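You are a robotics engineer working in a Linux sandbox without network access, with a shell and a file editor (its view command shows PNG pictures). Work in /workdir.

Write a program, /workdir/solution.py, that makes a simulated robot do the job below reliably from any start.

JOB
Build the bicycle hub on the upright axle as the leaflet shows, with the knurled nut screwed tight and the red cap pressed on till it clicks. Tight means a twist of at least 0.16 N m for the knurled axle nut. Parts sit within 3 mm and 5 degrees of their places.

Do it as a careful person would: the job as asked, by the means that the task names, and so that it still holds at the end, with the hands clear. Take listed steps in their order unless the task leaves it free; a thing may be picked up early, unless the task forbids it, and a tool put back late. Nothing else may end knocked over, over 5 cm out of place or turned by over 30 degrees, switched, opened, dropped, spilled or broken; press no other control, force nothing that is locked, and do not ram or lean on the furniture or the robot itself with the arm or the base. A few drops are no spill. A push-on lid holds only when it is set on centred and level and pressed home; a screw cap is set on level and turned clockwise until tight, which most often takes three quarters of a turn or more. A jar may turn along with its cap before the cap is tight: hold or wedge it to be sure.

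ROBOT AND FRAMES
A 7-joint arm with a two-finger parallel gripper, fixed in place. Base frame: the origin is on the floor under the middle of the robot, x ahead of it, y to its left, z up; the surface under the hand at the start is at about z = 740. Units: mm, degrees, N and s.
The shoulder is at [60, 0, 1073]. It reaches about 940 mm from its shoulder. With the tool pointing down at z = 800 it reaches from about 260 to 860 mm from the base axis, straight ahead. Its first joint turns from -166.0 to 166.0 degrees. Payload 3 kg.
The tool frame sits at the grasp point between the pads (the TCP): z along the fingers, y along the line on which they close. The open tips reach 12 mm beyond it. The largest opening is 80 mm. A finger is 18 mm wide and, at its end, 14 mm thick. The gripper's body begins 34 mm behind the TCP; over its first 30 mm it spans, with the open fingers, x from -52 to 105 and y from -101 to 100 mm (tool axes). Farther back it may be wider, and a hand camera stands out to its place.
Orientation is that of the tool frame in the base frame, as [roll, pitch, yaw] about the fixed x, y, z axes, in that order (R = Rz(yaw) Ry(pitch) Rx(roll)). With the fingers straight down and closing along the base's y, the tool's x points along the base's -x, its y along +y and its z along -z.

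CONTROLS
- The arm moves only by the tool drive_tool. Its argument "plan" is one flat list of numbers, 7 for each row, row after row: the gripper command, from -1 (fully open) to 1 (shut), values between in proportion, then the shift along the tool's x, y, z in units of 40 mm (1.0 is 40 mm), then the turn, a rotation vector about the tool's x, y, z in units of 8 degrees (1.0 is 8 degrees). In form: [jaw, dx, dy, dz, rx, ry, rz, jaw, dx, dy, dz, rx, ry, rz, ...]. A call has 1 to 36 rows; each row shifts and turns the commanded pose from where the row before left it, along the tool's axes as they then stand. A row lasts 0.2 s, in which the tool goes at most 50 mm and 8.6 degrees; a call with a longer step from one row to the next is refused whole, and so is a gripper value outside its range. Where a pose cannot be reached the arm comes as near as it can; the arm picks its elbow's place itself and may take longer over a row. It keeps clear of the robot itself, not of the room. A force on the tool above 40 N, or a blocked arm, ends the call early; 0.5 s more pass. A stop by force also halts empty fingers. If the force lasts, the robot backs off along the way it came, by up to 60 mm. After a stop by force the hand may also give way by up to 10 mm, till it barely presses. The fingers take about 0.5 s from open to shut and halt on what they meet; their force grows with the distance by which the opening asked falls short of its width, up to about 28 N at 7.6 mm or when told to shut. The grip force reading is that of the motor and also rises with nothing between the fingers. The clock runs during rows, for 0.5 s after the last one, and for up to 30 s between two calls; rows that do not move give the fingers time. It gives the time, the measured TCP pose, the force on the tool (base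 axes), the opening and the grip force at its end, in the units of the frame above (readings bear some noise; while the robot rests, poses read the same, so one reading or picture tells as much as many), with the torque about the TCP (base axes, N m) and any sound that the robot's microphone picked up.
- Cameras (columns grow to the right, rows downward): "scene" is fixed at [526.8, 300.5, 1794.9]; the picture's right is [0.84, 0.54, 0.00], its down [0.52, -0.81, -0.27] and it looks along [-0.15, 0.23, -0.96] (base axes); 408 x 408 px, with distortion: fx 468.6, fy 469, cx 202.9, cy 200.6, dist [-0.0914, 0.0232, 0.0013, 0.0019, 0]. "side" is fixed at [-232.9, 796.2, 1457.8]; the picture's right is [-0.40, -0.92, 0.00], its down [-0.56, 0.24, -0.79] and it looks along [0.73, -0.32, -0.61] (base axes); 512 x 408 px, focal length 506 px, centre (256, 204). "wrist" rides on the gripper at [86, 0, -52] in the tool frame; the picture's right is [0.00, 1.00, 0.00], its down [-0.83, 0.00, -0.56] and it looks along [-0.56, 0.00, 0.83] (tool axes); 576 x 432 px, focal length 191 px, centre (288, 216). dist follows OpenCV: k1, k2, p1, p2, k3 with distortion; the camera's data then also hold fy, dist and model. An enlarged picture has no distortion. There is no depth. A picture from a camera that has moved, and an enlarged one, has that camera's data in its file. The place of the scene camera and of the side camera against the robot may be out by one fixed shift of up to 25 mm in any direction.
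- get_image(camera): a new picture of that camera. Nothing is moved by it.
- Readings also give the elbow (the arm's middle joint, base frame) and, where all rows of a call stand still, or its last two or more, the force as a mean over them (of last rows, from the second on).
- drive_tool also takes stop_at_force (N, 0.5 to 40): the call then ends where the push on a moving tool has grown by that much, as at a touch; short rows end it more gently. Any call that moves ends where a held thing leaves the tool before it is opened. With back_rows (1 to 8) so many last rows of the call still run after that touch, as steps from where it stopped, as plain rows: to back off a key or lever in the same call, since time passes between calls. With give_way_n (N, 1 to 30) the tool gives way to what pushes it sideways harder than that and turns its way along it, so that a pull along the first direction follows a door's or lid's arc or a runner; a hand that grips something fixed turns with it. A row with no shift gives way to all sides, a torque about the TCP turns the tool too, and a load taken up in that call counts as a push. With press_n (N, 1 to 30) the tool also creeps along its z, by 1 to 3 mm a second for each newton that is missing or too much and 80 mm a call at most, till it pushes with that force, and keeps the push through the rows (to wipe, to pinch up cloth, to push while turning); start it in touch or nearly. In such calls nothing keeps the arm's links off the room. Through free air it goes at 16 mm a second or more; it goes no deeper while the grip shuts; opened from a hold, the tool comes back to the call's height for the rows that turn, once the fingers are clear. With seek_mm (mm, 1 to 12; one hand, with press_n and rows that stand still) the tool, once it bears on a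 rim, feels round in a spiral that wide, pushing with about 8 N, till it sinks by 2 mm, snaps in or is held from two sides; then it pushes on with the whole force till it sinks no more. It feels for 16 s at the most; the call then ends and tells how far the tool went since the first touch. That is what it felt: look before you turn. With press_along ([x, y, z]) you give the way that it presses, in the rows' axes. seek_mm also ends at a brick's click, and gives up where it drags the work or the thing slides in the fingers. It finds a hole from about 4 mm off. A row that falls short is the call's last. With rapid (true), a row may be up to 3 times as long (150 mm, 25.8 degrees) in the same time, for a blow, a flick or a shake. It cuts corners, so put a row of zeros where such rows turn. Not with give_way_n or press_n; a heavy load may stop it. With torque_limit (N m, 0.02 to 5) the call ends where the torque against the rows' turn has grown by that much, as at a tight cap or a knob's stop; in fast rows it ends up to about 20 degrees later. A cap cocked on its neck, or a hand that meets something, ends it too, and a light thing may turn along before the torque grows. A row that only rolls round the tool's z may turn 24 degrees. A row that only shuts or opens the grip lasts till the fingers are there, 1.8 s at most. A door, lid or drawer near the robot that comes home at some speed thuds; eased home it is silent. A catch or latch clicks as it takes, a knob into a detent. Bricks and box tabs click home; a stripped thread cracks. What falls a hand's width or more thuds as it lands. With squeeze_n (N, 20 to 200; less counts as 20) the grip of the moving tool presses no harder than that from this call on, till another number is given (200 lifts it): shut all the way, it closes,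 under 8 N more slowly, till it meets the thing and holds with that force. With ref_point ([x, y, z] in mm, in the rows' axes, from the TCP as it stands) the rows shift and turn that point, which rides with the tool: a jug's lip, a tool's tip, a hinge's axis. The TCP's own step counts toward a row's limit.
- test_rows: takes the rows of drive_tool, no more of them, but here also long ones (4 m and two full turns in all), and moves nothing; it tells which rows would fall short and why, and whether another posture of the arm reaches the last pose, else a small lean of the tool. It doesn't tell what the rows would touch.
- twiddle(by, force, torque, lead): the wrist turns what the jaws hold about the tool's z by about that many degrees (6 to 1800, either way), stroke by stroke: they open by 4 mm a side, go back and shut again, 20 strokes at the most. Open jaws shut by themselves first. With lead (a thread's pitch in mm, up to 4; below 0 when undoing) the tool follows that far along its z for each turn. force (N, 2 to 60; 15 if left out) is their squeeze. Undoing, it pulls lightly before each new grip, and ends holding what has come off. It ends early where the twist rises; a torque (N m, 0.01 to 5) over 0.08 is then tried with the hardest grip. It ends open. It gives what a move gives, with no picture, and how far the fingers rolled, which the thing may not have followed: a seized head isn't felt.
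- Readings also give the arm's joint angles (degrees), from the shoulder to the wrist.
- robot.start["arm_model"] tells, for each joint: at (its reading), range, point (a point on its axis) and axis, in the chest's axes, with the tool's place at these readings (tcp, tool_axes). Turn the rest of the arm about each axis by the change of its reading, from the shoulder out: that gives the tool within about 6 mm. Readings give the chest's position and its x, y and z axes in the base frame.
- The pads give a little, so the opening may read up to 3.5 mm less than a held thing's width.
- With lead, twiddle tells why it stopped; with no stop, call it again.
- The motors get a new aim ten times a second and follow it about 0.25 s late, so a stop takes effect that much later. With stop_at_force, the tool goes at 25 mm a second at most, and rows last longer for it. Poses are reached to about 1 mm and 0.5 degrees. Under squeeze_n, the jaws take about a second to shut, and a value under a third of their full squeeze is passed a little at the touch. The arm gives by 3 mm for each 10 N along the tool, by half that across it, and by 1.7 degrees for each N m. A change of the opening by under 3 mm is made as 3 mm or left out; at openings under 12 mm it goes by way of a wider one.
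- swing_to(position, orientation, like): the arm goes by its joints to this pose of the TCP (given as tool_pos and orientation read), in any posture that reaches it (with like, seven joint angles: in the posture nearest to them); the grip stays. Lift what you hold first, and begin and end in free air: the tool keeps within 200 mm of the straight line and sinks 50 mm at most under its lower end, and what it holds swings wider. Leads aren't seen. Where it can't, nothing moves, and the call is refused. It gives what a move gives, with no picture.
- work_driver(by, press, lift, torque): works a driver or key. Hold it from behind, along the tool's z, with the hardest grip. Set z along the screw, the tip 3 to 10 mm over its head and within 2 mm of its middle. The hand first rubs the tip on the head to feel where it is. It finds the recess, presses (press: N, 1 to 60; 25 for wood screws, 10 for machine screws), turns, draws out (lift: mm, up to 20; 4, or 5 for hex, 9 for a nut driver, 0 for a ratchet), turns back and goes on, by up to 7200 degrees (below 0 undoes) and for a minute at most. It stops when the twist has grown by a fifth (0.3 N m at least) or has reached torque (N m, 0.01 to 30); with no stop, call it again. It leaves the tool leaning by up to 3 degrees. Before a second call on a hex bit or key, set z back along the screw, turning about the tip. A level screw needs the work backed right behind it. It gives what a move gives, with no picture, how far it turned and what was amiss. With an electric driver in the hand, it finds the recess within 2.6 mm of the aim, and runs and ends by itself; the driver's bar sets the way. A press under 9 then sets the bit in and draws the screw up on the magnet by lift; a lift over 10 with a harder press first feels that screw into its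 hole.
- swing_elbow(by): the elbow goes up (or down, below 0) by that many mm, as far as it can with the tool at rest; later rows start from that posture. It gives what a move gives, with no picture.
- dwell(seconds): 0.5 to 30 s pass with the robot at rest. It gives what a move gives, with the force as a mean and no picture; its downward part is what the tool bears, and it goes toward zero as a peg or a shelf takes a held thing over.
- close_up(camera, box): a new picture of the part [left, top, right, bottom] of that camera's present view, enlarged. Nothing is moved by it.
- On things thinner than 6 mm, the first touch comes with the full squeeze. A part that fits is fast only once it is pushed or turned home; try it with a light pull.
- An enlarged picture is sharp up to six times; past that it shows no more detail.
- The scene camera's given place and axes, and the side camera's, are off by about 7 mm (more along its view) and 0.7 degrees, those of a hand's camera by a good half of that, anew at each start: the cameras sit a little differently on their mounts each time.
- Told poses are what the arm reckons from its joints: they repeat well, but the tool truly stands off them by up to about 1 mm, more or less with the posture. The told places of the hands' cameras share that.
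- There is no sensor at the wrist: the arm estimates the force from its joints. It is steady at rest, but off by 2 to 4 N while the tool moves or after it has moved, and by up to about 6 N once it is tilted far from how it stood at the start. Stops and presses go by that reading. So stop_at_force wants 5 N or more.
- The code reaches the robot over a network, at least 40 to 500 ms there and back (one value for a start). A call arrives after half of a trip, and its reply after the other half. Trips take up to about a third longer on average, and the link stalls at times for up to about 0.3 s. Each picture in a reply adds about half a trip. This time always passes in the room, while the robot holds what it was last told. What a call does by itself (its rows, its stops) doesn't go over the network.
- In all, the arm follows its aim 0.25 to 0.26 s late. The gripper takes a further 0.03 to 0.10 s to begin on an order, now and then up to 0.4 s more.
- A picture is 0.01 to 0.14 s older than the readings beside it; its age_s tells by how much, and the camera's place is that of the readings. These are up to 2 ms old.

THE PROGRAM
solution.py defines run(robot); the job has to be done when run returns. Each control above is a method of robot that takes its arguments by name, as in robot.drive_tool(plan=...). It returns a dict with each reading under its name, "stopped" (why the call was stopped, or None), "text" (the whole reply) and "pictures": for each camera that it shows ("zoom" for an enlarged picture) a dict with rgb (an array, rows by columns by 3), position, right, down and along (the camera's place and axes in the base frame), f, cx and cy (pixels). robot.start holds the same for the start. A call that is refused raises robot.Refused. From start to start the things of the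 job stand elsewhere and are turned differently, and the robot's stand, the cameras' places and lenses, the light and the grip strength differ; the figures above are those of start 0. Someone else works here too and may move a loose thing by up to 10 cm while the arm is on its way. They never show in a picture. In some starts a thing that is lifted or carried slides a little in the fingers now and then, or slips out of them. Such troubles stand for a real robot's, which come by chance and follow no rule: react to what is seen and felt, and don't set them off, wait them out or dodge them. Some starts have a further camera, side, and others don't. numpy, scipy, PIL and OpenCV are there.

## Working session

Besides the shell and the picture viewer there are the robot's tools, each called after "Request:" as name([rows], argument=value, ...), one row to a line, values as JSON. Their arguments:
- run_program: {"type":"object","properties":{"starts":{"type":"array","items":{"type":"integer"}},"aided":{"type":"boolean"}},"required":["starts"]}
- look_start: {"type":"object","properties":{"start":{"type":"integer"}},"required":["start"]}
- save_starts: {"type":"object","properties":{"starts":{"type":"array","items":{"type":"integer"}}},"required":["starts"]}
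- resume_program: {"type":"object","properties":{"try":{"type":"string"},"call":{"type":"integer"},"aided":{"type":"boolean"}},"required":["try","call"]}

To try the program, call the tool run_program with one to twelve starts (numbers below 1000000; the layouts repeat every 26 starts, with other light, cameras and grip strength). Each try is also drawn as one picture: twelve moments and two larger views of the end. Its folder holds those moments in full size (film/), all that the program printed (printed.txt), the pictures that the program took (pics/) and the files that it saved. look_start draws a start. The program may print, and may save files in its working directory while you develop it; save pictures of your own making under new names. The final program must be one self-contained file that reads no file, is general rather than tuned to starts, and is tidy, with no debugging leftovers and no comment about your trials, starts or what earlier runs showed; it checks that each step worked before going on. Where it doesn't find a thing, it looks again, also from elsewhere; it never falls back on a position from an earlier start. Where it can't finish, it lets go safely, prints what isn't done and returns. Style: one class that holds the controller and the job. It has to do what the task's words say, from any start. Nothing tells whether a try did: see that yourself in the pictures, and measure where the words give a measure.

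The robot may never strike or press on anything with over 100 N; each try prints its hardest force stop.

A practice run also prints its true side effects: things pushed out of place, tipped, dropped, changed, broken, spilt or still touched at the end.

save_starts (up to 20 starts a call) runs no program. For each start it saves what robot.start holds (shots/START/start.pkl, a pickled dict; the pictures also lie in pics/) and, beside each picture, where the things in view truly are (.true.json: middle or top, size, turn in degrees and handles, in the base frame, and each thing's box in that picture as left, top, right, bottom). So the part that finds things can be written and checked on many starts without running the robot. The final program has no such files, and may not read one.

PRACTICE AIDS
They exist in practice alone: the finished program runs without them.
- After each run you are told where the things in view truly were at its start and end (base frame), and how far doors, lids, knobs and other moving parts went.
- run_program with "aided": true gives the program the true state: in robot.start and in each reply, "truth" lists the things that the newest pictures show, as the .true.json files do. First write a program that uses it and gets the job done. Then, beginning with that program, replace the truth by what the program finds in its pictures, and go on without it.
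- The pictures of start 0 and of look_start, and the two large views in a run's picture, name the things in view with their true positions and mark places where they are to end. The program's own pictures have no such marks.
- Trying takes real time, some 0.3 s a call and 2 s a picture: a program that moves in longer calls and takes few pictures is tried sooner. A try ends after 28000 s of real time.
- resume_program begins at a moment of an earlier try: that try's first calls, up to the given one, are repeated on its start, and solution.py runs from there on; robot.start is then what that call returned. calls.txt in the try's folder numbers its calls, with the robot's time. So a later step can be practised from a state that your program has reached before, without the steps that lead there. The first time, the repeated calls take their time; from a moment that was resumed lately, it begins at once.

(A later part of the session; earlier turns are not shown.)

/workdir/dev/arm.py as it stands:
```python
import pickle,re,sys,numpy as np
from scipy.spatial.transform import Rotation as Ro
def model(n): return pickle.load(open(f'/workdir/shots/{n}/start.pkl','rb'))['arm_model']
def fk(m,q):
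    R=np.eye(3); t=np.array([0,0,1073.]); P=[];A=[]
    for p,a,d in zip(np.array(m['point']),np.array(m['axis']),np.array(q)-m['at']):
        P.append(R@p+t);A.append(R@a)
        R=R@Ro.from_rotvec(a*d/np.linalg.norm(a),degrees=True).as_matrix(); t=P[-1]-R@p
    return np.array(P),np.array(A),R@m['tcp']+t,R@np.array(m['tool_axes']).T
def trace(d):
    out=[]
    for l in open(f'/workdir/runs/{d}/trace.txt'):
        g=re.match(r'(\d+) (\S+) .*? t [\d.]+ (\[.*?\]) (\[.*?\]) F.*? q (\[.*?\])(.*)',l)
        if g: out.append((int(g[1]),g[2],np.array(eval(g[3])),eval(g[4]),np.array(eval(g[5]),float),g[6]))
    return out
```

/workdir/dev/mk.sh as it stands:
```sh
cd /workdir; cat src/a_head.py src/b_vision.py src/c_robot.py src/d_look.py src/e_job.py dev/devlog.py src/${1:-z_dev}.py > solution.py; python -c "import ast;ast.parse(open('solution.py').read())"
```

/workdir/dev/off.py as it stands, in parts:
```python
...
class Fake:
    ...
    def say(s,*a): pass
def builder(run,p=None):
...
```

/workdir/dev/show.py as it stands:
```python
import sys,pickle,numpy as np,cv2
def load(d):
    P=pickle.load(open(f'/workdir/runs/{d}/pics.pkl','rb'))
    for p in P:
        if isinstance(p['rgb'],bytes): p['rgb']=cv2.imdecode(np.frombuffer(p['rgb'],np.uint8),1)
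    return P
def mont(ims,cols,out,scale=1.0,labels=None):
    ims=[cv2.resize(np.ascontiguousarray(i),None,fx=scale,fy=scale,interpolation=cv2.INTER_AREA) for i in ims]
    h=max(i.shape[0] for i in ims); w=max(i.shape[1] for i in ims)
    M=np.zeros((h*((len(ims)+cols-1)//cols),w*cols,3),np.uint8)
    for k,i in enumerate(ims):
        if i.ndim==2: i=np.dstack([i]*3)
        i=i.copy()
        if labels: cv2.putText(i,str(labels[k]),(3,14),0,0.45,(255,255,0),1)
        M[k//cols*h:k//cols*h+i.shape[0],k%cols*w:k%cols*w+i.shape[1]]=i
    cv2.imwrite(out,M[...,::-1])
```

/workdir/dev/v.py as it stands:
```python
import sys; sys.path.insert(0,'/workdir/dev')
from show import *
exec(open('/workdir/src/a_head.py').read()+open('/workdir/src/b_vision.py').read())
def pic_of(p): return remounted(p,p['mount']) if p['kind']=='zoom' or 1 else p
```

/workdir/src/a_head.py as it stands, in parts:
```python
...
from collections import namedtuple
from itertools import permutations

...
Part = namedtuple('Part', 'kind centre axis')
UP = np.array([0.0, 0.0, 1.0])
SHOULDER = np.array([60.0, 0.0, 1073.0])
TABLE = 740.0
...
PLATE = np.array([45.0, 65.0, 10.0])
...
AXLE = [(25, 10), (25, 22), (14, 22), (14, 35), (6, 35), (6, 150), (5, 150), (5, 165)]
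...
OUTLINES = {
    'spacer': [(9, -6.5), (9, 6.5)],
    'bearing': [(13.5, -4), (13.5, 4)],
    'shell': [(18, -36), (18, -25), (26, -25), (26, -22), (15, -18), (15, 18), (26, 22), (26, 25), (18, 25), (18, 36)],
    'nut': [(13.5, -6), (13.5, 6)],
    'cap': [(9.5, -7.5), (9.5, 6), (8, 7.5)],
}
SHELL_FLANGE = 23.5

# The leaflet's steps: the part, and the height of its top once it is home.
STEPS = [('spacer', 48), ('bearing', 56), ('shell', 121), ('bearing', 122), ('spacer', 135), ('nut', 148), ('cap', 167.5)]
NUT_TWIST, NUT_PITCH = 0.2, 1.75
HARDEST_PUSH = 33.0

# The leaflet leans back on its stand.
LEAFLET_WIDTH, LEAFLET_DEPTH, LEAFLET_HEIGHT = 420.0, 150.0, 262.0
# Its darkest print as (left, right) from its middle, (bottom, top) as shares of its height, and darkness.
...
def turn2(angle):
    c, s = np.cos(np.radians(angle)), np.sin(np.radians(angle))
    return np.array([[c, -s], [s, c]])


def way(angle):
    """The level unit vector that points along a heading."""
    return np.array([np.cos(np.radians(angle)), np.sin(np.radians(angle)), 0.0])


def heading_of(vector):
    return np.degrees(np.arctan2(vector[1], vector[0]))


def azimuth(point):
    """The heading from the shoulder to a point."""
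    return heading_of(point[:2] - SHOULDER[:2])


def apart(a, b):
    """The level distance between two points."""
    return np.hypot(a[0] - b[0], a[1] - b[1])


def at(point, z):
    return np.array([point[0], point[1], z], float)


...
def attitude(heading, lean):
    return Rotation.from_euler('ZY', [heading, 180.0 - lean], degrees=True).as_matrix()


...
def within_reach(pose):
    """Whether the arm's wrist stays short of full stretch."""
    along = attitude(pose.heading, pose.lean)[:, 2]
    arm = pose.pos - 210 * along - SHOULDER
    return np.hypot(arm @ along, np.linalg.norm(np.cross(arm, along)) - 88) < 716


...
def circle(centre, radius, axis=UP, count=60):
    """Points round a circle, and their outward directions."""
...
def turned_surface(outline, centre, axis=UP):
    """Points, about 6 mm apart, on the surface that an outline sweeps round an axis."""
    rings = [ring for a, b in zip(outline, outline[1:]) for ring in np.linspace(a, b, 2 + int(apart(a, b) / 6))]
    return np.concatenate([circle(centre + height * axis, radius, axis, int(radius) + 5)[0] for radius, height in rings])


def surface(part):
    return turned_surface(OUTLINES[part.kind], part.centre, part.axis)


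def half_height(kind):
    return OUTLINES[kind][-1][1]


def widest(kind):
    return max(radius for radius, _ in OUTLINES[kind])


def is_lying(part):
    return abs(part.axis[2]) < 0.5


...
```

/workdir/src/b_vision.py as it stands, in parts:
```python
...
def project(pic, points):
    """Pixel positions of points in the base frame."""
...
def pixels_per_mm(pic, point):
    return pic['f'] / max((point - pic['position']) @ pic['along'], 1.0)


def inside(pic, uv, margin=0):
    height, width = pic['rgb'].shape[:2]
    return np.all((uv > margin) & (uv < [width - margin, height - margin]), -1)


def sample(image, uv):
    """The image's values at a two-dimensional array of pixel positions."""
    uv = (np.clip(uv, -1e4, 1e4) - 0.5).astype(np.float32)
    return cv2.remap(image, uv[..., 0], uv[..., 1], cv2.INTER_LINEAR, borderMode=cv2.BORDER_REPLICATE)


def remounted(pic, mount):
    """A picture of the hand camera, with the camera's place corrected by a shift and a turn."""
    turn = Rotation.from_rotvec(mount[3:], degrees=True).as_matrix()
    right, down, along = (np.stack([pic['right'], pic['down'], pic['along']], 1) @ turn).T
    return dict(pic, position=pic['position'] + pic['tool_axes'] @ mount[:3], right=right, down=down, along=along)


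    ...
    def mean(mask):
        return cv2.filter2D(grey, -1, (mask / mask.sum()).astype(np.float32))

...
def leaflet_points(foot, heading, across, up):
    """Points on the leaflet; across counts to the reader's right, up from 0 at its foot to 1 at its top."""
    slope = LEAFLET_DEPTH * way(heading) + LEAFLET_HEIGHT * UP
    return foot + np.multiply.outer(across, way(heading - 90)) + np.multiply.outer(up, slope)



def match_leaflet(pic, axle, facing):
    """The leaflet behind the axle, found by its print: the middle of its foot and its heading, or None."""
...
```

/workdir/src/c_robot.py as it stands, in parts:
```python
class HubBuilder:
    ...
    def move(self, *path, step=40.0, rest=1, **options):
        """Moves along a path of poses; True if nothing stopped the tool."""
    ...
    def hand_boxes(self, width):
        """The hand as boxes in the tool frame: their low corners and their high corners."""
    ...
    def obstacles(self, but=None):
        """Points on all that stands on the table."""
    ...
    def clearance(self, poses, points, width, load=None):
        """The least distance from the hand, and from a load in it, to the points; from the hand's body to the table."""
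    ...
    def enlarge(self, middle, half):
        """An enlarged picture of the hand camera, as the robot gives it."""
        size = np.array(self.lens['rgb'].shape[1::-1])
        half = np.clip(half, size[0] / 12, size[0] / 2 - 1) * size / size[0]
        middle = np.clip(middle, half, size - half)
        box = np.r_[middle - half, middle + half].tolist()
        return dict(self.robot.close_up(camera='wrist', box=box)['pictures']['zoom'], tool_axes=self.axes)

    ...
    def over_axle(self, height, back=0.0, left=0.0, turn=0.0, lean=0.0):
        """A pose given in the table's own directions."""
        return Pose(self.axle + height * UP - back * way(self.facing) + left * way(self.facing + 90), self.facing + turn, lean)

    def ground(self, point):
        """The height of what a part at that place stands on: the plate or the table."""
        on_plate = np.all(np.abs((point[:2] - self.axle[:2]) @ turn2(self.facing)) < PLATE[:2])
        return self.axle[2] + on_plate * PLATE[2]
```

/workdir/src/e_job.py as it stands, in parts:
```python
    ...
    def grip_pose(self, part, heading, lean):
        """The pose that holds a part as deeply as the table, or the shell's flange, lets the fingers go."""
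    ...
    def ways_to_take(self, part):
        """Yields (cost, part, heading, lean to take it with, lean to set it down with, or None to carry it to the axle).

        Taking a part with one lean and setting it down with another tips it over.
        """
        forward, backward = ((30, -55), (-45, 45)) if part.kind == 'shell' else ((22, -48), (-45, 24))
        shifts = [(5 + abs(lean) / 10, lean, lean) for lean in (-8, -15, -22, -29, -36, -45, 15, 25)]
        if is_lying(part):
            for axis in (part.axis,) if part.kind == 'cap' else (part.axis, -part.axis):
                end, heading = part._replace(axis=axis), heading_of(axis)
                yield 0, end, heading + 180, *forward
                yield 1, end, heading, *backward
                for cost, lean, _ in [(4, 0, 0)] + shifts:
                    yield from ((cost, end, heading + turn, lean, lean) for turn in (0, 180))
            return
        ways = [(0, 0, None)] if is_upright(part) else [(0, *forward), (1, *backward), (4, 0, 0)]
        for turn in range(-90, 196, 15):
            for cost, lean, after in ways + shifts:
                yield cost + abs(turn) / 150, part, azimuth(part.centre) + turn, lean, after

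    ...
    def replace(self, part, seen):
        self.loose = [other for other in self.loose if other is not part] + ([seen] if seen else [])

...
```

```bash
cd /workdir && python - <<'E'
exec(open('/workdir/dev/off.py').read())
np.set_printoptions(precision=0,suppress=True)
b,P=builder('016_start0'); part=[p for p in b.loose if apart(p.centre,(782,487))<5][0]
pts=b.obstacles(but=part)
for turn in (150,165,180,195,210,225):
  for lean in (-29,-36,-45,-55):
    pose=b.grip_pose(part,azimuth(part.centre)+turn,lean)
    low,high=b.hand_boxes(35); A=attitude(pose.heading,lean); loc=(pts-pose.pos)@A
    g=np.linalg.norm(np.maximum(np.abs(loc[:,None]-(low+high)/2)-(high-low)/2,0),axis=2)
    i,j=np.unravel_index(g.argmin(),g.shape)
    print(turn,lean,within_reach(pose),round(g.min()),'box',j,loc[i],(pts[i]-b.axle)[:2]@turn2(b.facing),pts[i][2].round(), b.clearance([pose],pts,35).round())
E
```

```text
150 -29 False 5 box 7 [ -38.  -60. -105.] [ 203. -138.] 829.0 5.0
150 -36 True 3 box 7 [ -34.  -58. -104.] [ 197. -137.] 819.0 3.0
150 -45 True 0 box 5 [ -28.  -55. -104.] [ 192. -136.] 810.0 0.0
150 -55 True 0 box 5 [ -29.  -49. -102.] [ 180. -133.] 790.0 -3.0
165 -29 True 0 box 5 [-24. -92. -98.] [ 205. -126.] 829.0 0.0
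165 -36 True 0 box 5 [-30. -78. -88.] [ 192. -136.] 810.0 0.0
165 -45 True 0 box 5 [ -30. -100.  -93.] [ 191. -110.] 800.0 0.0
165 -55 True 0 box 5 [-31. -74. -87.] [ 175. -132.] 780.0 -3.0
180 -29 True 0 box 5 [-31. -95. -67.] [ 186. -135.] 800.0 0.0
180 -36 True 0 box 5 [-22. -95. -70.] [ 186. -135.] 800.0 0.0
180 -45 True 0 box 5 [-21. -95. -69.] [ 180. -133.] 790.0 0.0
180 -55 True 0 box 5 [-30. -95. -68.] [ 169. -131.] 770.0 -3.0
195 -29 True 0 box 5 [  21. -103.  -72.] [ 203. -138.] 829.0 0.0
195 -36 True 0 box 5 [  30. -103.  -69.] [ 203. -138.] 829.0 0.0
195 -45 True 0 box 5 [  30. -104.  -60.] [ 197. -137.] 819.0 0.0
195 -55 True 2 box 5 [  31. -106.  -51.] [ 192. -136.] 810.0 -3.0
210 -29 False 6 box 5 [  36. -107.  -53.] [ 197. -137.] 819.0 6.0
210 -36 True 10 box 5 [  33. -110.  -43.] [ 192. -136.] 810.0 10.0
210 -45 True 13 box 4 [  29. -113.  -33.] [ 186. -135.] 800.0 10.0
210 -55 True 18 box 4 [  26. -116.  -24.] [ 180. -133.] 790.0 -3.0
225 -29 False 23 box 4 [  36. -114.  -19.] [ 180. -133.] 790.0 23.0
225 -36 False 27 box 4 [  38. -114.  -14.] [ 180. -133.] 790.0 21.0
225 -45 False 33 box 4 [  40. -114.   -8.] [ 180. -133.] 790.0 10.0
225 -55 True 42 box 4 [  43. -114.    1.] [ 180. -133.] 790.0 -3.0
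```

```bash
cd /workdir && sed -i 's/for turn in range(-90, 196, 15):/for turn in np.arange(-105, 226, 7.5):/' src/e_job.py && cat >> src/b_vision.py <<'E'


def top_view(tiles, heading, z):
    """Pictures from one place, joined to one that looks straight down on the table from there."""
    eye, scale = tiles[0]['position'], 1.25
    columns, rows = np.meshgrid(np.arange(1300) + 0.5, np.arange(850) + 0.5)
    view = dict(position=eye, right=way(heading - 90), down=-way(heading), along=-UP, f=scale * (eye[2] - z), cx=650, cy=720)
    points = at(eye, z) + np.stack([columns - view['cx'], rows - view['cy']], -1) @ [view['right'], view['down']] / scale
    rgb = np.full(points.shape, np.median([tile['rgb'] for tile in tiles], (0, 1, 2)), np.uint8)
    for tile in tiles:
        uv = project(tile, points)
        np.copyto(rgb, sample(tile['rgb'], uv), where=inside(tile, uv, 1)[..., None])
    return dict(view, rgb=rgb)
E
python - <<'E'
exec(open('/workdir/dev/v.py').read())
import glob
ims=[]
for d in [f'016_start{n}' for n in (0,2,3,4,6,8)]:
    P=load(d); T=[pic_of(p) for p in P if 'survey' in p['who'] and p['kind']=='zoom']; st=T[0]['state']
    V=top_view(T,st['facing'],st['axle'][2]); ims.append(V['rgb'])
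mont(ims,3,'/workdir/dev/a.png',0.4)
E
```

```text
(no output)
```

View /workdir/dev/a.png

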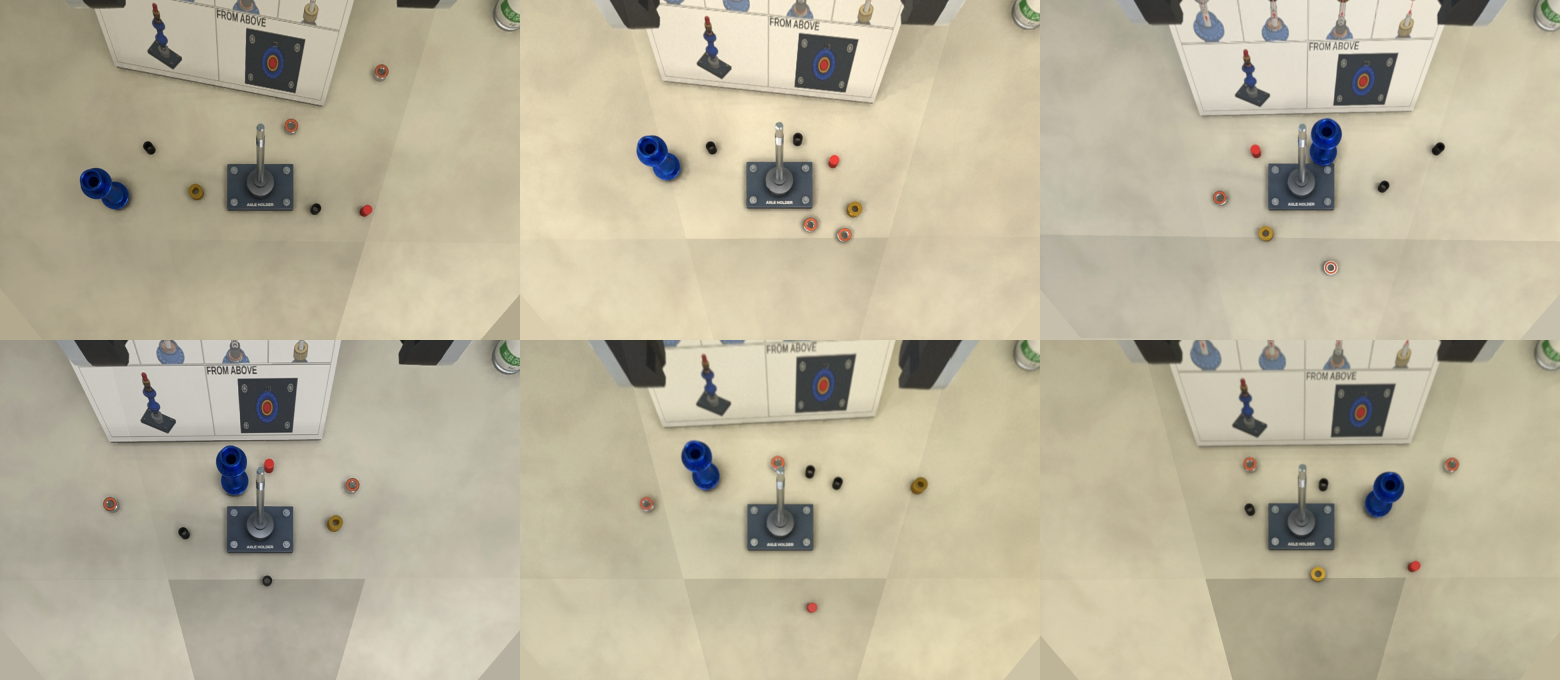

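```bash
cd /workdir && cat >> dev/v.py <<'E'
def true_parts(truth):
    out=[]
    for t in truth or []:
        k=[k for k in OUTLINES if k in t['name']]
        if k: out.append((Part(k[0],at(t['centre'],t['foot_top_z'][0]+half_height(k[0]) if t['tilt']==0 else t['centre'][2]),UP),t))
    return out
E
python - <<'E'
exec(open('/workdir/dev/v.py').read())
np.set_printoptions(precision=2,suppress=True)
import collections
S=collections.defaultdict(list)
for d in [f'016_start{n}' for n in (0,2,3,4,6,8,9,10)]+['015_start5','015_start7','013_start1']:
    P=load(d); T=[pic_of(p) for p in P if 'survey' in p['who'] and p['kind']=='zoom'][:6]; st=T[0]['state']
    V=top_view(T,st['facing'],st['axle'][2]); table=np.median(V['rgb'],(0,1))
    parts=[Part(*x) for x in T[0]['loose']]
    jobs=[('far',V,parts)]+[('near',pic_of(p),[q for q,t in true_parts(p['truth']) if apart(q.centre,p['pos'])<60][:1]) for p in P if 'inspect' in p['who']]
    for tag,pic,ps in jobs:
        rgb=cv2.GaussianBlur(pic['rgb'].astype(np.float32),(0,0),0.8)/table
        lev=np.median(rgb[...,1]); rgb/=lev
        for q in ps:
            if q.kind=='bearing': pts=circle(q.centre+4*UP,10)[0]
            else:
                r={'spacer':7.7,'nut':10,'cap':5,'shell':22}[q.kind]
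                pts=circle(q.centre+(25 if q.kind=='shell' else half_height(q.kind))*UP,r)[0]
                c,o=circle(q.centre,OUTLINES[q.kind][0][0] if q.kind!='shell' else 15); v=pic['position']-q.centre; v[2]=0; v/=np.linalg.norm(v)
                if apart(pic['position'],q.centre)>0.5*(pic['position'][2]-740) and q.kind!='shell': pts=np.r_[pts,c[o@v>0.5]]
            c=sample(rgb,project(pic,pts)[None])[0]+0.05
            f=np.c_[np.log(c[:,0]/c[:,1]),np.log(c[:,2]/c[:,1]),np.log(c.max(1))]
            S[q.kind,tag].append(np.percentile(f,[15,85],axis=0))
        if tag=='far':
            g=st['axle']+np.c_[np.array([[x,y] for x in(-20,0,20) for y in (-50,50)])@turn2(st['facing']).T,np.full(6,10)]
            c=sample(rgb,project(pic,g)[None])[0]+0.05; S['plate',tag].append(np.percentile(np.c_[np.log(c[:,0]/c[:,1]),np.log(c[:,2]/c[:,1]),np.log(c.max(1))],[15,85],axis=0))
        else:
            c=rgb[::4,::4].reshape(-1,3)+0.05; S['table',tag].append(np.percentile(np.c_[np.log(c[:,0]/c[:,1]),np.log(c[:,2]/c[:,1]),np.log(c.max(1))],[25,75],axis=0))
    print(d,table,end='; ')
print()
for k in sorted(S):
    a=np.array(S[k]); print(k,len(a),'lo',a[:,0].min(0),np.median(a[:,0],0),'hi',np.median(a[:,1],0),a[:,1].max(0))
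E
```

```text
016_start0 [176. 167. 141.]; 016_start2 [218. 205. 174.]; 016_start3 [199. 192. 171.]; 016_start4 [181. 176. 160.]; 016_start6 [202. 193. 163.]; 016_start8 [190. 182. 153.]; 016_start9 [184. 177. 149.]; 016_start10 [183. 180. 161.]; 015_start5 [226. 208. 176.]; 015_start7 [175. 174. 153.]; 013_start1 [210. 201. 170.]; 
('bearing', 'far') 22 lo [-0.08 -0.42 -0.34] [ 0.54 -0.35 -0.04] hi [ 0.64 -0.23  0.06] [0.68 0.17 0.2 ]
('bearing', 'near') 22 lo [-0.06 -0.71 -0.38] [ 0.72 -0.6   0.05] hi [ 0.74 -0.53  0.12] [0.77 0.1  0.22]
('cap', 'far') 11 lo [-0.02 -0.07 -0.52] [ 0.93 -0.03 -0.35] hi [1.12 0.03 0.1 ] [1.19 0.1  0.15]
('cap', 'near') 10 lo [ 0.91 -0.05 -0.32] [ 0.98 -0.04 -0.2 ] hi [1.17 0.03 0.09] [1.25 0.07 0.26]
('nut', 'far') 11 lo [ 0.14 -1.02 -0.51] [ 0.18 -0.9  -0.43] hi [ 0.22 -0.81 -0.22] [ 0.25 -0.48  0.11]
('nut', 'near') 11 lo [ 0.15 -0.99 -0.39] [ 0.18 -0.93 -0.3 ] hi [ 0.21 -0.79 -0.14] [ 0.24 -0.71 -0.01]
('plate', 'far') 11 lo [-0.18  0.22 -0.68] [-0.17  0.22 -0.63] hi [-0.15  0.24 -0.57] [-0.14  0.26 -0.46]
('shell', 'far') 11 lo [-1.06  0.74 -0.59] [-0.97  0.81 -0.52] hi [-0.58  1.17 -0.18] [-0.51  1.54  0.2 ]
('shell', 'near') 10 lo [-1.23  0.78 -0.72] [-1.14  0.84 -0.5 ] hi [-0.58  1.44 -0.01] [-0.36  1.58  0.19]
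('spacer', 'far') 22 lo [-0.07 -0.1  -1.88] [-0.02 -0.05 -1.6 ] hi [ 0.02  0.05 -0.94] [0.05 0.12 0.  ]
('spacer', 'near') 23 lo [-0.14 -0.08 -1.75] [-0.1  -0.03 -1.57] hi [ 0.01  0.14 -1.21] [0.04 0.23 0.01]
('table', 'near') 77 lo [-0.1  -0.03 -0.29] [-0.01 -0.01 -0.02] hi [ 0.   -0.    0.12] [0.02 0.18 0.29]
```

```bash
cd /workdir && python - <<'E'
s=open('src/a_head.py').read()
s=s.replace("""SHELL_FLANGE = 23.5
""","""SHELL_FLANGE = 23.5
SEAL = [(11.7, 4)]          # of a bearing only the seal has a colour

# The parts' hues against the table's colour, and the strengths of colour at which to outline them.
# The spacer is black and goes by its darkness.
HUES = {'bearing': (-57, -17), 'shell': (95, 165), 'nut': (-105, -57), 'cap': (-17, 20), 'spacer': (-180, 180)}
STRENGTHS = {'bearing': (0.2, 0.35), 'shell': (0.45, 0.6), 'nut': (0.3, 0.45), 'cap': (0.42, 0.6), 'spacer': (0.7, 0.95, 1.2)}
""")
open('src/a_head.py','w').write(s)
s=open('src/b_vision.py').read()
s+='''

def extents(uv):
    """How far pixel positions reach in each of 24 directions."""
    angle = np.radians(np.arange(0, 360, 15))
    return (uv @ [np.cos(angle), np.sin(angle)]).max(0)


def covered(pic, solids):
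    """Where the picture shows any of the solids, each given by points on it."""
    mask = np.zeros(pic['rgb'].shape[:2], np.uint8)
    for points in solids:
        uv = project(pic, points)[(points - pic['position']) @ pic['along'] > 20]
        if len(uv):
            cv2.fillConvexPoly(mask, cv2.convexHull(uv.astype(np.int32)), 1)
    return mask > 0


def colours(pic, table):
    """Each pixel's hue, strength of colour and darkness against the table."""
    rgb = cv2.GaussianBlur(pic['rgb'].astype(np.float32), (0, 0), 0.8) / table
    rgb = np.log(rgb / np.percentile(rgb[::4, ::4, 1], 65) + 0.05)
    red, blue = rgb[..., 0] - rgb[..., 1], rgb[..., 2] - rgb[..., 1]
    return np.degrees(np.arctan2(blue, red)), np.hypot(red, blue), -rgb.max(2)


def blobs(tints, kind, scale, hidden):
    """Yields the outlines, in pixels, of the patches that have a part's colour; scale is in pixels per mm."""
    hue, strength, darkness = tints
    speck, gap = (cv2.getStructuringElement(cv2.MORPH_ELLIPSE, (2 * int(size * scale) + 1,) * 2) for size in (0.45, 1.7))
    for level in STRENGTHS[kind]:
        if kind == 'spacer':
            mask = (darkness > level) & (strength < 0.4)
        else:
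            mask = (hue > HUES[kind][0]) & (hue < HUES[kind][1]) & (strength > level)
        mask = cv2.morphologyEx((mask & ~hidden).astype(np.uint8), cv2.MORPH_OPEN, speck)
        for contour in cv2.findContours(cv2.morphologyEx(mask, cv2.MORPH_CLOSE, gap), cv2.RETR_EXTERNAL, cv2.CHAIN_APPROX_SIMPLE)[0]:
            if cv2.minEnclosingCircle(contour)[1] > 3 * scale:
                yield contour[:, 0] + 0.5


def fit_outline(pic, outline, placed, guess):
    """Fits the part placed(x) to an outline; returns the mean misfit in mm and the part."""
    part = placed(guess)
    rings = np.concatenate([circle(height * UP, radius)[0] for radius, height in (SEAL if part.kind == 'bearing' else OUTLINES[part.kind])])
    seen, scale = extents(outline) + 0.5, pixels_per_mm(pic, part.centre)

    def misfit(x):
        _, centre, axis = placed(x)
        axes = attitude(heading_of(axis), 180 - np.degrees(np.arccos(axis[2])))
        return (extents(project(pic, centre + rings @ axes.T)) - seen) / scale

    fit = least_squares(misfit, guess, loss='soft_l1', f_scale=0.3, ftol=1e-3)
    return np.abs(fit.fun).mean(), placed(fit.x)


def point_at(pic, uv, z):
    """The point at that height which a pixel shows."""
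    ray = pic['along'] + (uv - [pic['cx'], pic['cy']]) @ [pic['right'], pic['down']] / pic['f']
    return pic['position'] + ray * (z - pic['position'][2]) / min(ray[2], -0.05)


def fit_loose(pic, kind, outline, ground):
    """The part, upright or lying, that explains an outline best, after its misfit; None if the size is wrong."""
    middle, radius = cv2.minEnclosingCircle(outline.astype(np.float32))
    spot = point_at(pic, np.array(middle), TABLE + PLATE[2] + half_height(kind))
    size = radius * (pic['along'] @ (spot - pic['position'])) / pic['f']
    if not 0.55 * widest(kind) < size < 1.7 * np.hypot(widest(kind), half_height(kind)):
        return None
    floor = ground(spot)
    misfit, part = fit_outline(pic, outline, lambda x: Part(kind, at(x, floor + half_height(kind)), UP), spot[:2])
    if misfit > 0.15:
        for heading in range(0, 360, 60):
            other, lying = fit_outline(pic, outline, lambda x: Part(kind, at(x, floor + widest(kind)), way(x[2])), at(spot, heading))
            if 1.3 * other + 0.05 < misfit and (kind != 'bearing' or lying.axis @ (pic['position'] - lying.centre) > 0):
                misfit, part = 1.3 * other + 0.05, lying
    return misfit, part
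'''
open('src/b_vision.py','w').write(s)
E
cat > src/d_look.py <<'E'

    def find_leaflet(self):
        """Finds the leaflet, which the arm has to keep clear of."""
        for left, turn in ((0, 0), (100, 15), (-100, -15)):
            self.move(self.over_axle(300, 60, left, turn, lean=38))
            pic = remounted(self.enlarge(np.array([288, 190]), 200), self.mount)
            self.leaflet = match_leaflet(pic, self.axle, self.facing)
            if self.leaflet:
                return
        raise RuntimeError('the leaflet was not found')

    def fingers(self):
        """The corners of the fingers' boxes, a little enlarged."""
        low, high = self.hand_boxes(self.width)
        return [self.pos + np.array(list(product(*zip(a - 3, b + 3)))) @ self.axes.T for a, b in zip(low[:4], high[:4])]

    def parts_in(self, pic, kinds, tolerance):
        """The loose parts of those kinds that a picture shows, the best fitting first."""
        stack = [surface(part) for part in self.fitted] + [turned_surface(AXLE[:4], self.axle), turned_surface(AXLE[4:], self.axle)]
        hidden, tints = covered(pic, self.fingers() + stack), colours(pic, self.colour)
        behind = covered(pic, [leaflet_points(*self.leaflet, *np.reshape(np.mgrid[-215:216:43, 0:1.01:0.1], (2, -1)))])
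        scale = pixels_per_mm(pic, point_at(pic, np.array(pic['rgb'].shape[1::-1]) / 2, TABLE))
        fits, found = [], []
        for kind in kinds:
            for outline in blobs(tints, kind, scale, hidden):
                column, row = outline.mean(0).astype(int)
                if inside(pic, outline, 2).all() and not behind[row, column]:
                    fits.append(fit_loose(pic, kind, outline, self.ground))
        for misfit, part in sorted(filter(None, fits), key=lambda fit: fit[0]):
            alone = all(apart(part.centre, other.centre) > 0.8 * max(widest(part.kind), widest(other.kind)) + 5 for other in found)
            if alone and misfit < tolerance * widest(part.kind) and apart(part.centre, SHOULDER) < 920:
                found.append(part)
                self.robot.say('seen', part.kind, part.centre.round(1), part.axis.round(2), round(misfit, 2))
        return found
E
sed -i 's/from itertools import permutations/from itertools import permutations, product/' src/a_head.py
cat > dev/t_parts.py <<'E'
exec(open('/workdir/dev/off.py').read())
import time
np.set_printoptions(precision=1,suppress=True)
def pic_of(p): return remounted(p,p['mount'])
def tp(truth): return [(k,np.array(t['centre']),t) for t in truth or [] for k in OUTLINES if k in t['name']]
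def setup(b,p):
    b.pos=p['pos']; b.axes=p['tool_axes']; b.width=p['width']; b.fitted=[Part(*x) for x in p['fitted']]
bad=[];lab=[]
for run in sys.argv[1:]:
    b,P=builder(run); log=[]; b.robot.say=lambda *a: log.append(a[1:])
    T=[pic_of(p) for p in P if 'survey' in p['who'] and p['kind']=='zoom'][:6]
    V=top_view(T,b.facing,b.axle[2]); b.colour=np.median(V['rgb'],(0,1)); setup(b,T[0]); t0=time.time()
    found=b.parts_in(V,OUTLINES,0.2); true=[Part(*x) for x in T[0]['loose']]; out=[]
    for q,l in zip(found,log):
        e=min([apart(q.centre,t.centre) for t in true if t.kind==q.kind]+[99])
        out.append(f"{q.kind[:2]}{'L' if is_lying(q) else ''} {e:.1f}/{l[3]}")
    print(run,len(found),f'{time.time()-t0:.1f}s',*out,sep=' | '); out=[]
    for p in P:
        if 'inspect' not in p['who'] or p['kind']!='zoom': continue
        setup(b,p); pic=pic_of(p); mid=point_at(pic,np.array([288,216]),750)
        k,c,t=min(tp(p['truth']),key=lambda x:apart(x[1],mid),default=(None,None,None))
        if k is None: continue
        log.clear(); f=b.parts_in(pic,[k],0.1)
        if not f: out.append(k+' NONE'); bad.append(p['rgb']); lab.append(run); continue
        e=(f[0].centre-c)@p['tool_axes']
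        out.append(f"{k[:2]}{'L' if is_lying(f[0]) else ''} {e[0]:.1f},{e[1]:.1f}/{log[0][3]}")
        if log[0][3]>0.3 or is_lying(f[0]): bad.append(p['rgb']); lab.append(run+out[-1])
    print('    ',*out,sep=' | ')
if bad: mont(bad[:12],4,'/workdir/dev/a.png',0.6,lab)
E
python dev/t_parts.py 016_start{0,2,3,4,6,8,9,10} 015_start{5,7} 013_start1
```

```text
016_start0 | 7 | 0.6s | sp 1.3/0.15 | sh 1.5/0.17 | sp 1.1/0.21 | nu 1.2/0.23 | ca 1.0/0.33 | be 1.0/0.87 | be 1.2/0.99
     | sp 0.2,0.9/0.17 | be 0.2,0.7/0.32 | sh 0.5,0.9/0.22 | sp 0.6,0.8/0.18 | nu 0.4,0.9/0.22 | ca -0.9,0.3/0.05
016_start2 | 7 | 0.6s | sh 1.5/0.22 | nu 0.8/0.23 | sp 1.2/0.26 | sp 0.8/0.31 | ca 0.9/0.44 | be 1.1/0.48 | be 0.7/0.55
     | sp 0.5,-0.4/0.2 | be -0.4,-0.9/0.37 | sh 0.2,-0.8/0.22 | be -0.7,-0.6/0.36 | sp 0.4,-0.4/0.22 | nu -0.4,-0.9/0.21 | ca -0.7,-0.3/0.03
016_start3 | 7 | 0.6s | sp 2.2/0.21 | sh 2.7/0.25 | nu 0.7/0.31 | be 1.1/0.39 | sp 2.7/0.46 | ca 1.2/0.49 | be 0.5/0.62
     | sp 1.0,-1.3/0.17 | be 0.9,-0.8/0.32 | sh 1.3,-0.6/0.24 | be 0.8,-1.9/0.3 | sp -0.2,-1.0/0.17 | nu 0.8,-1.5/0.17 | ca 0.6,-0.8/0.07
016_start4 | 7 | 0.7s | sp 1.8/0.14 | sh 3.1/0.19 | sp 1.7/0.2 | nu 2.3/0.2 | ca 1.2/0.36 | be 1.0/0.81 | be 1.9/0.85
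     | sp 1.2,0.7/0.2 | be 0.7,-0.0/0.31 | sh 1.9,-0.4/0.23 | be 0.8,0.4/0.24 | sp 1.0,0.5/0.16 | nu 1.4,0.3/0.2
016_start6 | 7 | 0.6s | ca 0.2/0.29 | sh 0.5/0.47 | nu 0.9/0.55 | sp 0.6/0.71 | sp 0.7/0.73 | be 1.8/0.75 | caL 99.0/1.74
     | sp 0.1,0.5/0.18 | be 0.5,-0.2/0.25 | sh 0.8,0.3/0.21 | be 0.0,0.1/0.26 | sp 0.6,0.3/0.14 | nu 0.5,0.3/0.15 | ca 0.0,-0.4/0.08
016_start8 | 8 | 0.7s | sp 1.5/0.26 | sh 1.1/0.33 | nu 1.2/0.34 | be 1.0/0.44 | sp 1.2/0.51 | ca 1.1/0.51 | be 2.4/0.61 | spL 80.0/1.66
     | sp 0.4,-1.0/0.13 | be 1.0,-0.3/0.61 | sh 0.4,-0.5/0.21 | be 0.2,-1.2/0.26 | sp -0.5,-1.3/0.16 | nu -0.8,-0.2/0.18 | ca -1.0,-0.6/0.07
016_start9 | 7 | 0.7s | sp 0.8/0.2 | sh 0.8/0.24 | nu 0.5/0.25 | ca 0.7/0.26 | be 0.4/0.81 | be 0.9/1.06 | sp 99.0/1.7
     | sp 0.3,0.1/0.2 | be 0.9,-0.6/0.36 | shell NONE | be -0.0,-0.6/0.37 | sp -0.0,-0.8/0.2 | nu 0.4,-0.7/0.23 | ca -0.0,-0.5/0.05
016_start10 | 6 | 0.8s | sp 1.3/0.16 | be 0.8/0.19 | sp 1.0/0.19 | nu 0.8/0.22 | sh 1.5/0.38 | be 1.2/1.09
     | sp -0.4,-0.8/0.24 | be -1.0,-0.2/0.44 | sh 0.2,0.2/0.23 | be -0.9,-0.8/0.43 | sp -1.4,0.6/0.27 | nu 0.4,-0.2/0.24 | ca -0.4,0.3/0.05
015_start5 | 7 | 0.6s | sh 0.6/0.17 | ca 1.4/0.2 | nu 1.5/0.27 | sp 1.5/0.4 | sp 1.1/0.47 | be 2.9/0.68 | be 1.3/0.71
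     | sp -0.3,0.4/0.17 | be -0.2,0.4/0.28 | sh 0.4,-0.6/0.23 | be -0.3,-0.0/0.31 | sp -0.0,-0.6/0.15 | nu -0.2,-0.0/0.18 | ca -0.8,-0.3/0.08 | ca -0.0,-0.5/0.05
015_start7 | 7 | 0.6s | ca 0.4/0.17 | sp 0.9/0.18 | nu 1.3/0.22 | sp 1.1/0.23 | sh 0.9/0.25 | be 0.6/0.51 | be 0.3/0.94
     | sp 1.4,-0.8/0.1 | sp 0.3,-1.5/0.19 | be -0.0,-1.4/0.45 | sh 1.7,-1.0/0.22 | be 0.8,-1.3/0.42 | sp 1.3,-0.9/0.21 | nu -1.1,0.3/0.3 | nu 1.5,-0.6/0.25 | ca 0.3,-0.9/0.04
013_start1 | 6 | 0.7s | nu 0.7/0.18 | sp 1.1/0.23 | be 1.2/0.32 | sh 0.4/0.39 | ca 0.2/0.41 | sp 0.4/0.43
     | sp -1.1,0.3/0.18 | be -0.3,-0.4/0.32 | sh 0.0,-0.0/0.24 | be -0.2,0.3/0.33 | sp -0.4,-0.2/0.17 | nu -0.3,0.5/0.17
```

```bash
cd /workdir && cat > dev/t2.py <<'E'
exec(open('/workdir/dev/t_parts.py').read().split('bad=[]')[0])
ims=[];lab=[]
for run in sys.argv[1:]:
    b,P=builder(run); log=[]; b.robot.say=lambda *a: log.append(a[1:])
    T=[pic_of(p) for p in P if 'survey' in p['who'] and p['kind']=='zoom'][:6]
    V=top_view(T,b.facing,b.axle[2]); b.colour=np.median(V['rgb'],(0,1)); setup(b,T[0])
    found=b.parts_in(V,OUTLINES,0.2); true=[Part(*x) for x in T[0]['loose']]
    odd=[('miss',t) for t in true if all(q.kind!=t.kind or apart(q.centre,t.centre)>5 for q in found)]+[('odd%.1f'%l[3],q) for q,l in zip(found,log) if l[3]>0.85 or all(q.kind!=t.kind or apart(q.centre,t.centre)>5 for t in true)]
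    for tag,q in odd:
        u=project(V,q.centre); ims.append(cv2.resize(cv2.getRectSubPix(V['rgb'],(80,80),tuple(u)),None,fx=2.5,fy=2.5)); lab.append(run[-2:]+tag+q.kind)
mont(ims,7,'/workdir/dev/a.png',1,lab)
E
python dev/t2.py 016_start{0,2,3,4,6,8,9,10} 015_start{5,7} 013_start1
```

```text
(no output)
```

View /workdir/dev/a.png

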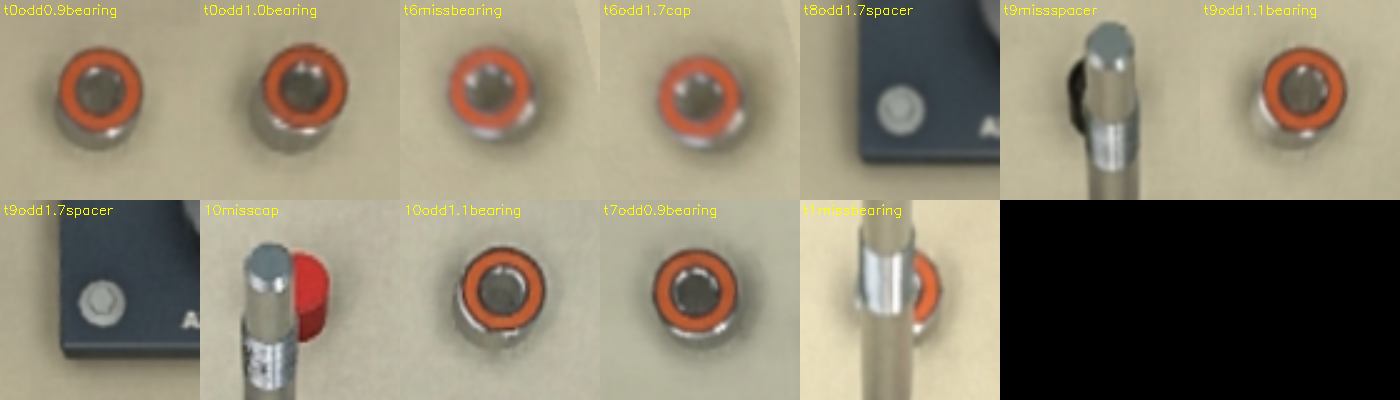

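```bash
cd /workdir && python - <<'E'
s=open('src/a_head.py').read()
s=s.replace("'bearing': (-57, -17)","'bearing': (-57, 10)").replace("SEAL = [(11.7, 4)] ","SEAL = [(12, 4)]   ")
s=s.replace('''
# The leaflet leans back''','''
# Where the hand looks over the table from: (height, back, left) from the axle, and its turn.
VIEWPOINTS = [(370, 110, 0, 0), (370, 110, 170, -20), (370, 110, -170, 20), (330, 0, 200, -90), (330, 0, -200, 90), (400, 280, 0, 0)]

# The leaflet leans back''')
open('src/a_head.py','w').write(s)
s=open('src/b_vision.py').read()
s=s.replace('''        return (extents(project(pic, centre + rings @ axes.T)) - seen) / scale
''','''        gaps = extents(project(pic, centre + rings @ axes.T)) - seen
        return (gaps - np.clip(gaps.mean(), -blur, blur)) / scale
''').replace('''    seen, scale = extents(outline) + 0.5, pixels_per_mm(pic, part.centre)
''','''    seen, scale = extents(outline) + 0.5, pixels_per_mm(pic, part.centre)
    blur = 0.7 + 0.2 * scale
''').replace("if misfit > 0.15:","if misfit > 0.08:")
open('src/b_vision.py','w').write(s)
E
sed -i 's/OUTLINES,0.2)/OUTLINES,0.12)/' dev/t_parts.py dev/t2.py; sed -i 's/if log\[0\]\[3\]>0.3/if log[0][3]>0.2/' dev/t_parts.py
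python dev/t_parts.py 016_start{0,2,3,4,6,8,9,10} 015_start{5,7} 013_start1; grep -n "truth hub" -B3 runs/016_start9/trace.txt | cut -c1-150
```

```text
016_start0 | 7 | 0.7s | ca 0.9/0.13 | sp 1.2/0.14 | nu 1.2/0.16 | sp 1.1/0.16 | be 1.1/0.16 | sh 1.5/0.16 | be 1.3/0.17
     | sp 0.2,0.9/0.13 | be 0.1,0.7/0.02 | sh 0.5,0.8/0.22 | sp 0.6,0.7/0.08 | nu 0.3,0.9/0.08 | ca -0.9,0.3/0.04
016_start2 | 7 | 0.7s | be 0.8/0.11 | be 0.9/0.11 | sp 1.1/0.15 | sp 0.8/0.16 | nu 0.8/0.16 | ca 0.9/0.16 | sh 1.6/0.19
     | sp 0.5,-0.3/0.1 | be -0.5,-0.9/0.03 | sh 0.2,-0.8/0.21 | be -0.8,-0.6/0.03 | sp 0.5,-0.5/0.07 | nu -0.4,-0.9/0.09 | ca -0.7,-0.3/0.03
016_start3 | 7 | 0.7s | be 0.2/0.11 | be 1.2/0.13 | sp 2.2/0.17 | ca 1.2/0.17 | nu 0.6/0.2 | sh 2.7/0.23 | sp 2.7/0.27
     | sp 1.0,-1.3/0.08 | be 0.8,-0.8/0.03 | sh 1.3,-0.6/0.13 | be 0.7,-1.9/0.03 | sp -0.2,-1.1/0.09 | nu 0.8,-1.5/0.08 | ca 0.6,-0.8/0.05
016_start4 | 7 | 0.9s | sp 1.8/0.12 | ca 1.2/0.13 | nu 2.4/0.16 | sh 3.0/0.16 | be 2.1/0.17 | be 1.1/0.17 | sp 1.8/0.17
     | sp 1.2,0.7/0.12 | be 0.7,-0.0/0.02 | sh 1.9,-0.4/0.23 | be 0.7,0.4/0.02 | sp 1.0,0.5/0.09 | nu 1.4,0.3/0.08
016_start6 | 7 | 0.8s | sp 0.6/0.16 | be 0.7/0.18 | sp 0.6/0.18 | ca 0.1/0.2 | sh 0.3/0.2 | nu 0.8/0.23 | be 0.9/0.4
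     | sp 0.2,0.5/0.08 | be 0.4,-0.2/0.02 | sh 0.8,0.3/0.21 | be -0.0,0.1/0.03 | sp 0.7,0.3/0.08 | nu 0.5,0.3/0.09 | ca 0.0,-0.4/0.05
016_start8 | 7 | 0.8s | sp 1.2/0.15 | sp 1.5/0.15 | be 1.8/0.18 | ca 1.1/0.2 | sh 1.0/0.2 | be 0.3/0.21 | nu 1.3/0.25
     | sp 0.5,-1.1/0.08 | be 1.0,-0.3/0.07 | sh 0.4,-0.5/0.21 | be 0.1,-1.2/0.02 | sp -0.5,-1.3/0.08 | nu -0.8,-0.2/0.07 | ca -1.0,-0.6/0.05
016_start9 | 6 | 0.8s | be 0.4/0.1 | sp 0.8/0.15 | nu 0.5/0.17 | be 0.7/0.18 | ca 0.7/0.19 | sh 0.8/0.2
     | sp 0.4,0.0/0.07 | be 0.8,-0.6/0.03 | shell NONE | be -0.2,-0.6/0.02 | sp 0.0,-0.8/0.09 | nu 0.4,-0.7/0.09 | ca -0.0,-0.5/0.04
016_start10 | 6 | 0.9s | sp 1.4/0.11 | be 0.9/0.13 | nu 0.8/0.13 | be 1.2/0.14 | sp 0.9/0.16 | sh 1.5/0.35
     | sp -0.2,-0.8/0.07 | be -1.1,-0.2/0.03 | sh 0.2,0.2/0.22 | be -1.0,-0.8/0.03 | sp -1.3,0.5/0.12 | nu 0.4,-0.2/0.07 | ca -0.4,0.3/0.04
015_start5 | 7 | 0.8s | ca 1.5/0.17 | nu 1.6/0.17 | sh 0.6/0.17 | be 2.5/0.18 | be 1.2/0.18 | sp 1.1/0.2 | sp 1.5/0.21
     | sp -0.4,0.4/0.14 | be -0.3,0.4/0.02 | sh 0.4,-0.7/0.23 | be -0.4,-0.0/0.02 | sp 0.0,-0.6/0.07 | nu -0.2,-0.0/0.08 | ca -0.8,-0.3/0.05 | ca 0.0,-0.5/0.04
015_start7 | 7 | 0.8s | be 0.7/0.11 | ca 0.4/0.12 | sh 1.0/0.13 | sp 1.0/0.14 | be 0.4/0.16 | sp 1.0/0.16 | nu 1.4/0.17
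     | sp 1.4,-0.8/0.09 | sp 0.4,-1.5/0.08 | be -0.2,-1.4/0.02 | sh 1.7,-1.0/0.2 | be 0.6,-1.3/0.02 | sp 1.4,-0.9/0.08 | nu -0.9,0.4/0.17 | nu 1.4,-0.6/0.09 | ca 0.3,-0.9/0.04
013_start1 | 6 | 0.7s | be 1.2/0.1 | sp 1.1/0.15 | ca 0.2/0.17 | nu 0.7/0.17 | sp 0.4/0.23 | sh 0.3/0.37
     | sp -1.0,0.3/0.08 | be -0.4,-0.4/0.03 | sh 0.1,-0.0/0.22 | be -0.3,0.3/0.03 | sp -0.3,-0.3/0.1 | nu -0.4,0.5/0.08
25-25 can_follow<first_feasible<plan_grip test_rows every row is in reach
26-26 set_jaws 4  t 29.4 [510.4, 130.0, 1109.8] [180, 0, 180] F [-1, 0, -1] w 36.5 q [28, -16, -11, 130, -3, 66, 19]  
27-27 go 20  t 34.0 [721.0, 136.3, 838.0] [180, -8, 117] F [0, 1, 1] w 36.5 q [20, 41, -11, 95, 20, 49, 61]  
28:      truth hub shell [760.0, 276.0, 776.0] yaw -168.0 tilt 0
29-28 zoom<inspect close_up 
30:      truth hub shell [762.0, 282.0, 776.0] yaw -168.0 tilt 0
31-29 can_follow<first_feasible<plan_grip test_rows every row is in reach
32:      truth hub shell [770.0, 310.0, 776.0] yaw -169.0 tilt 0
```

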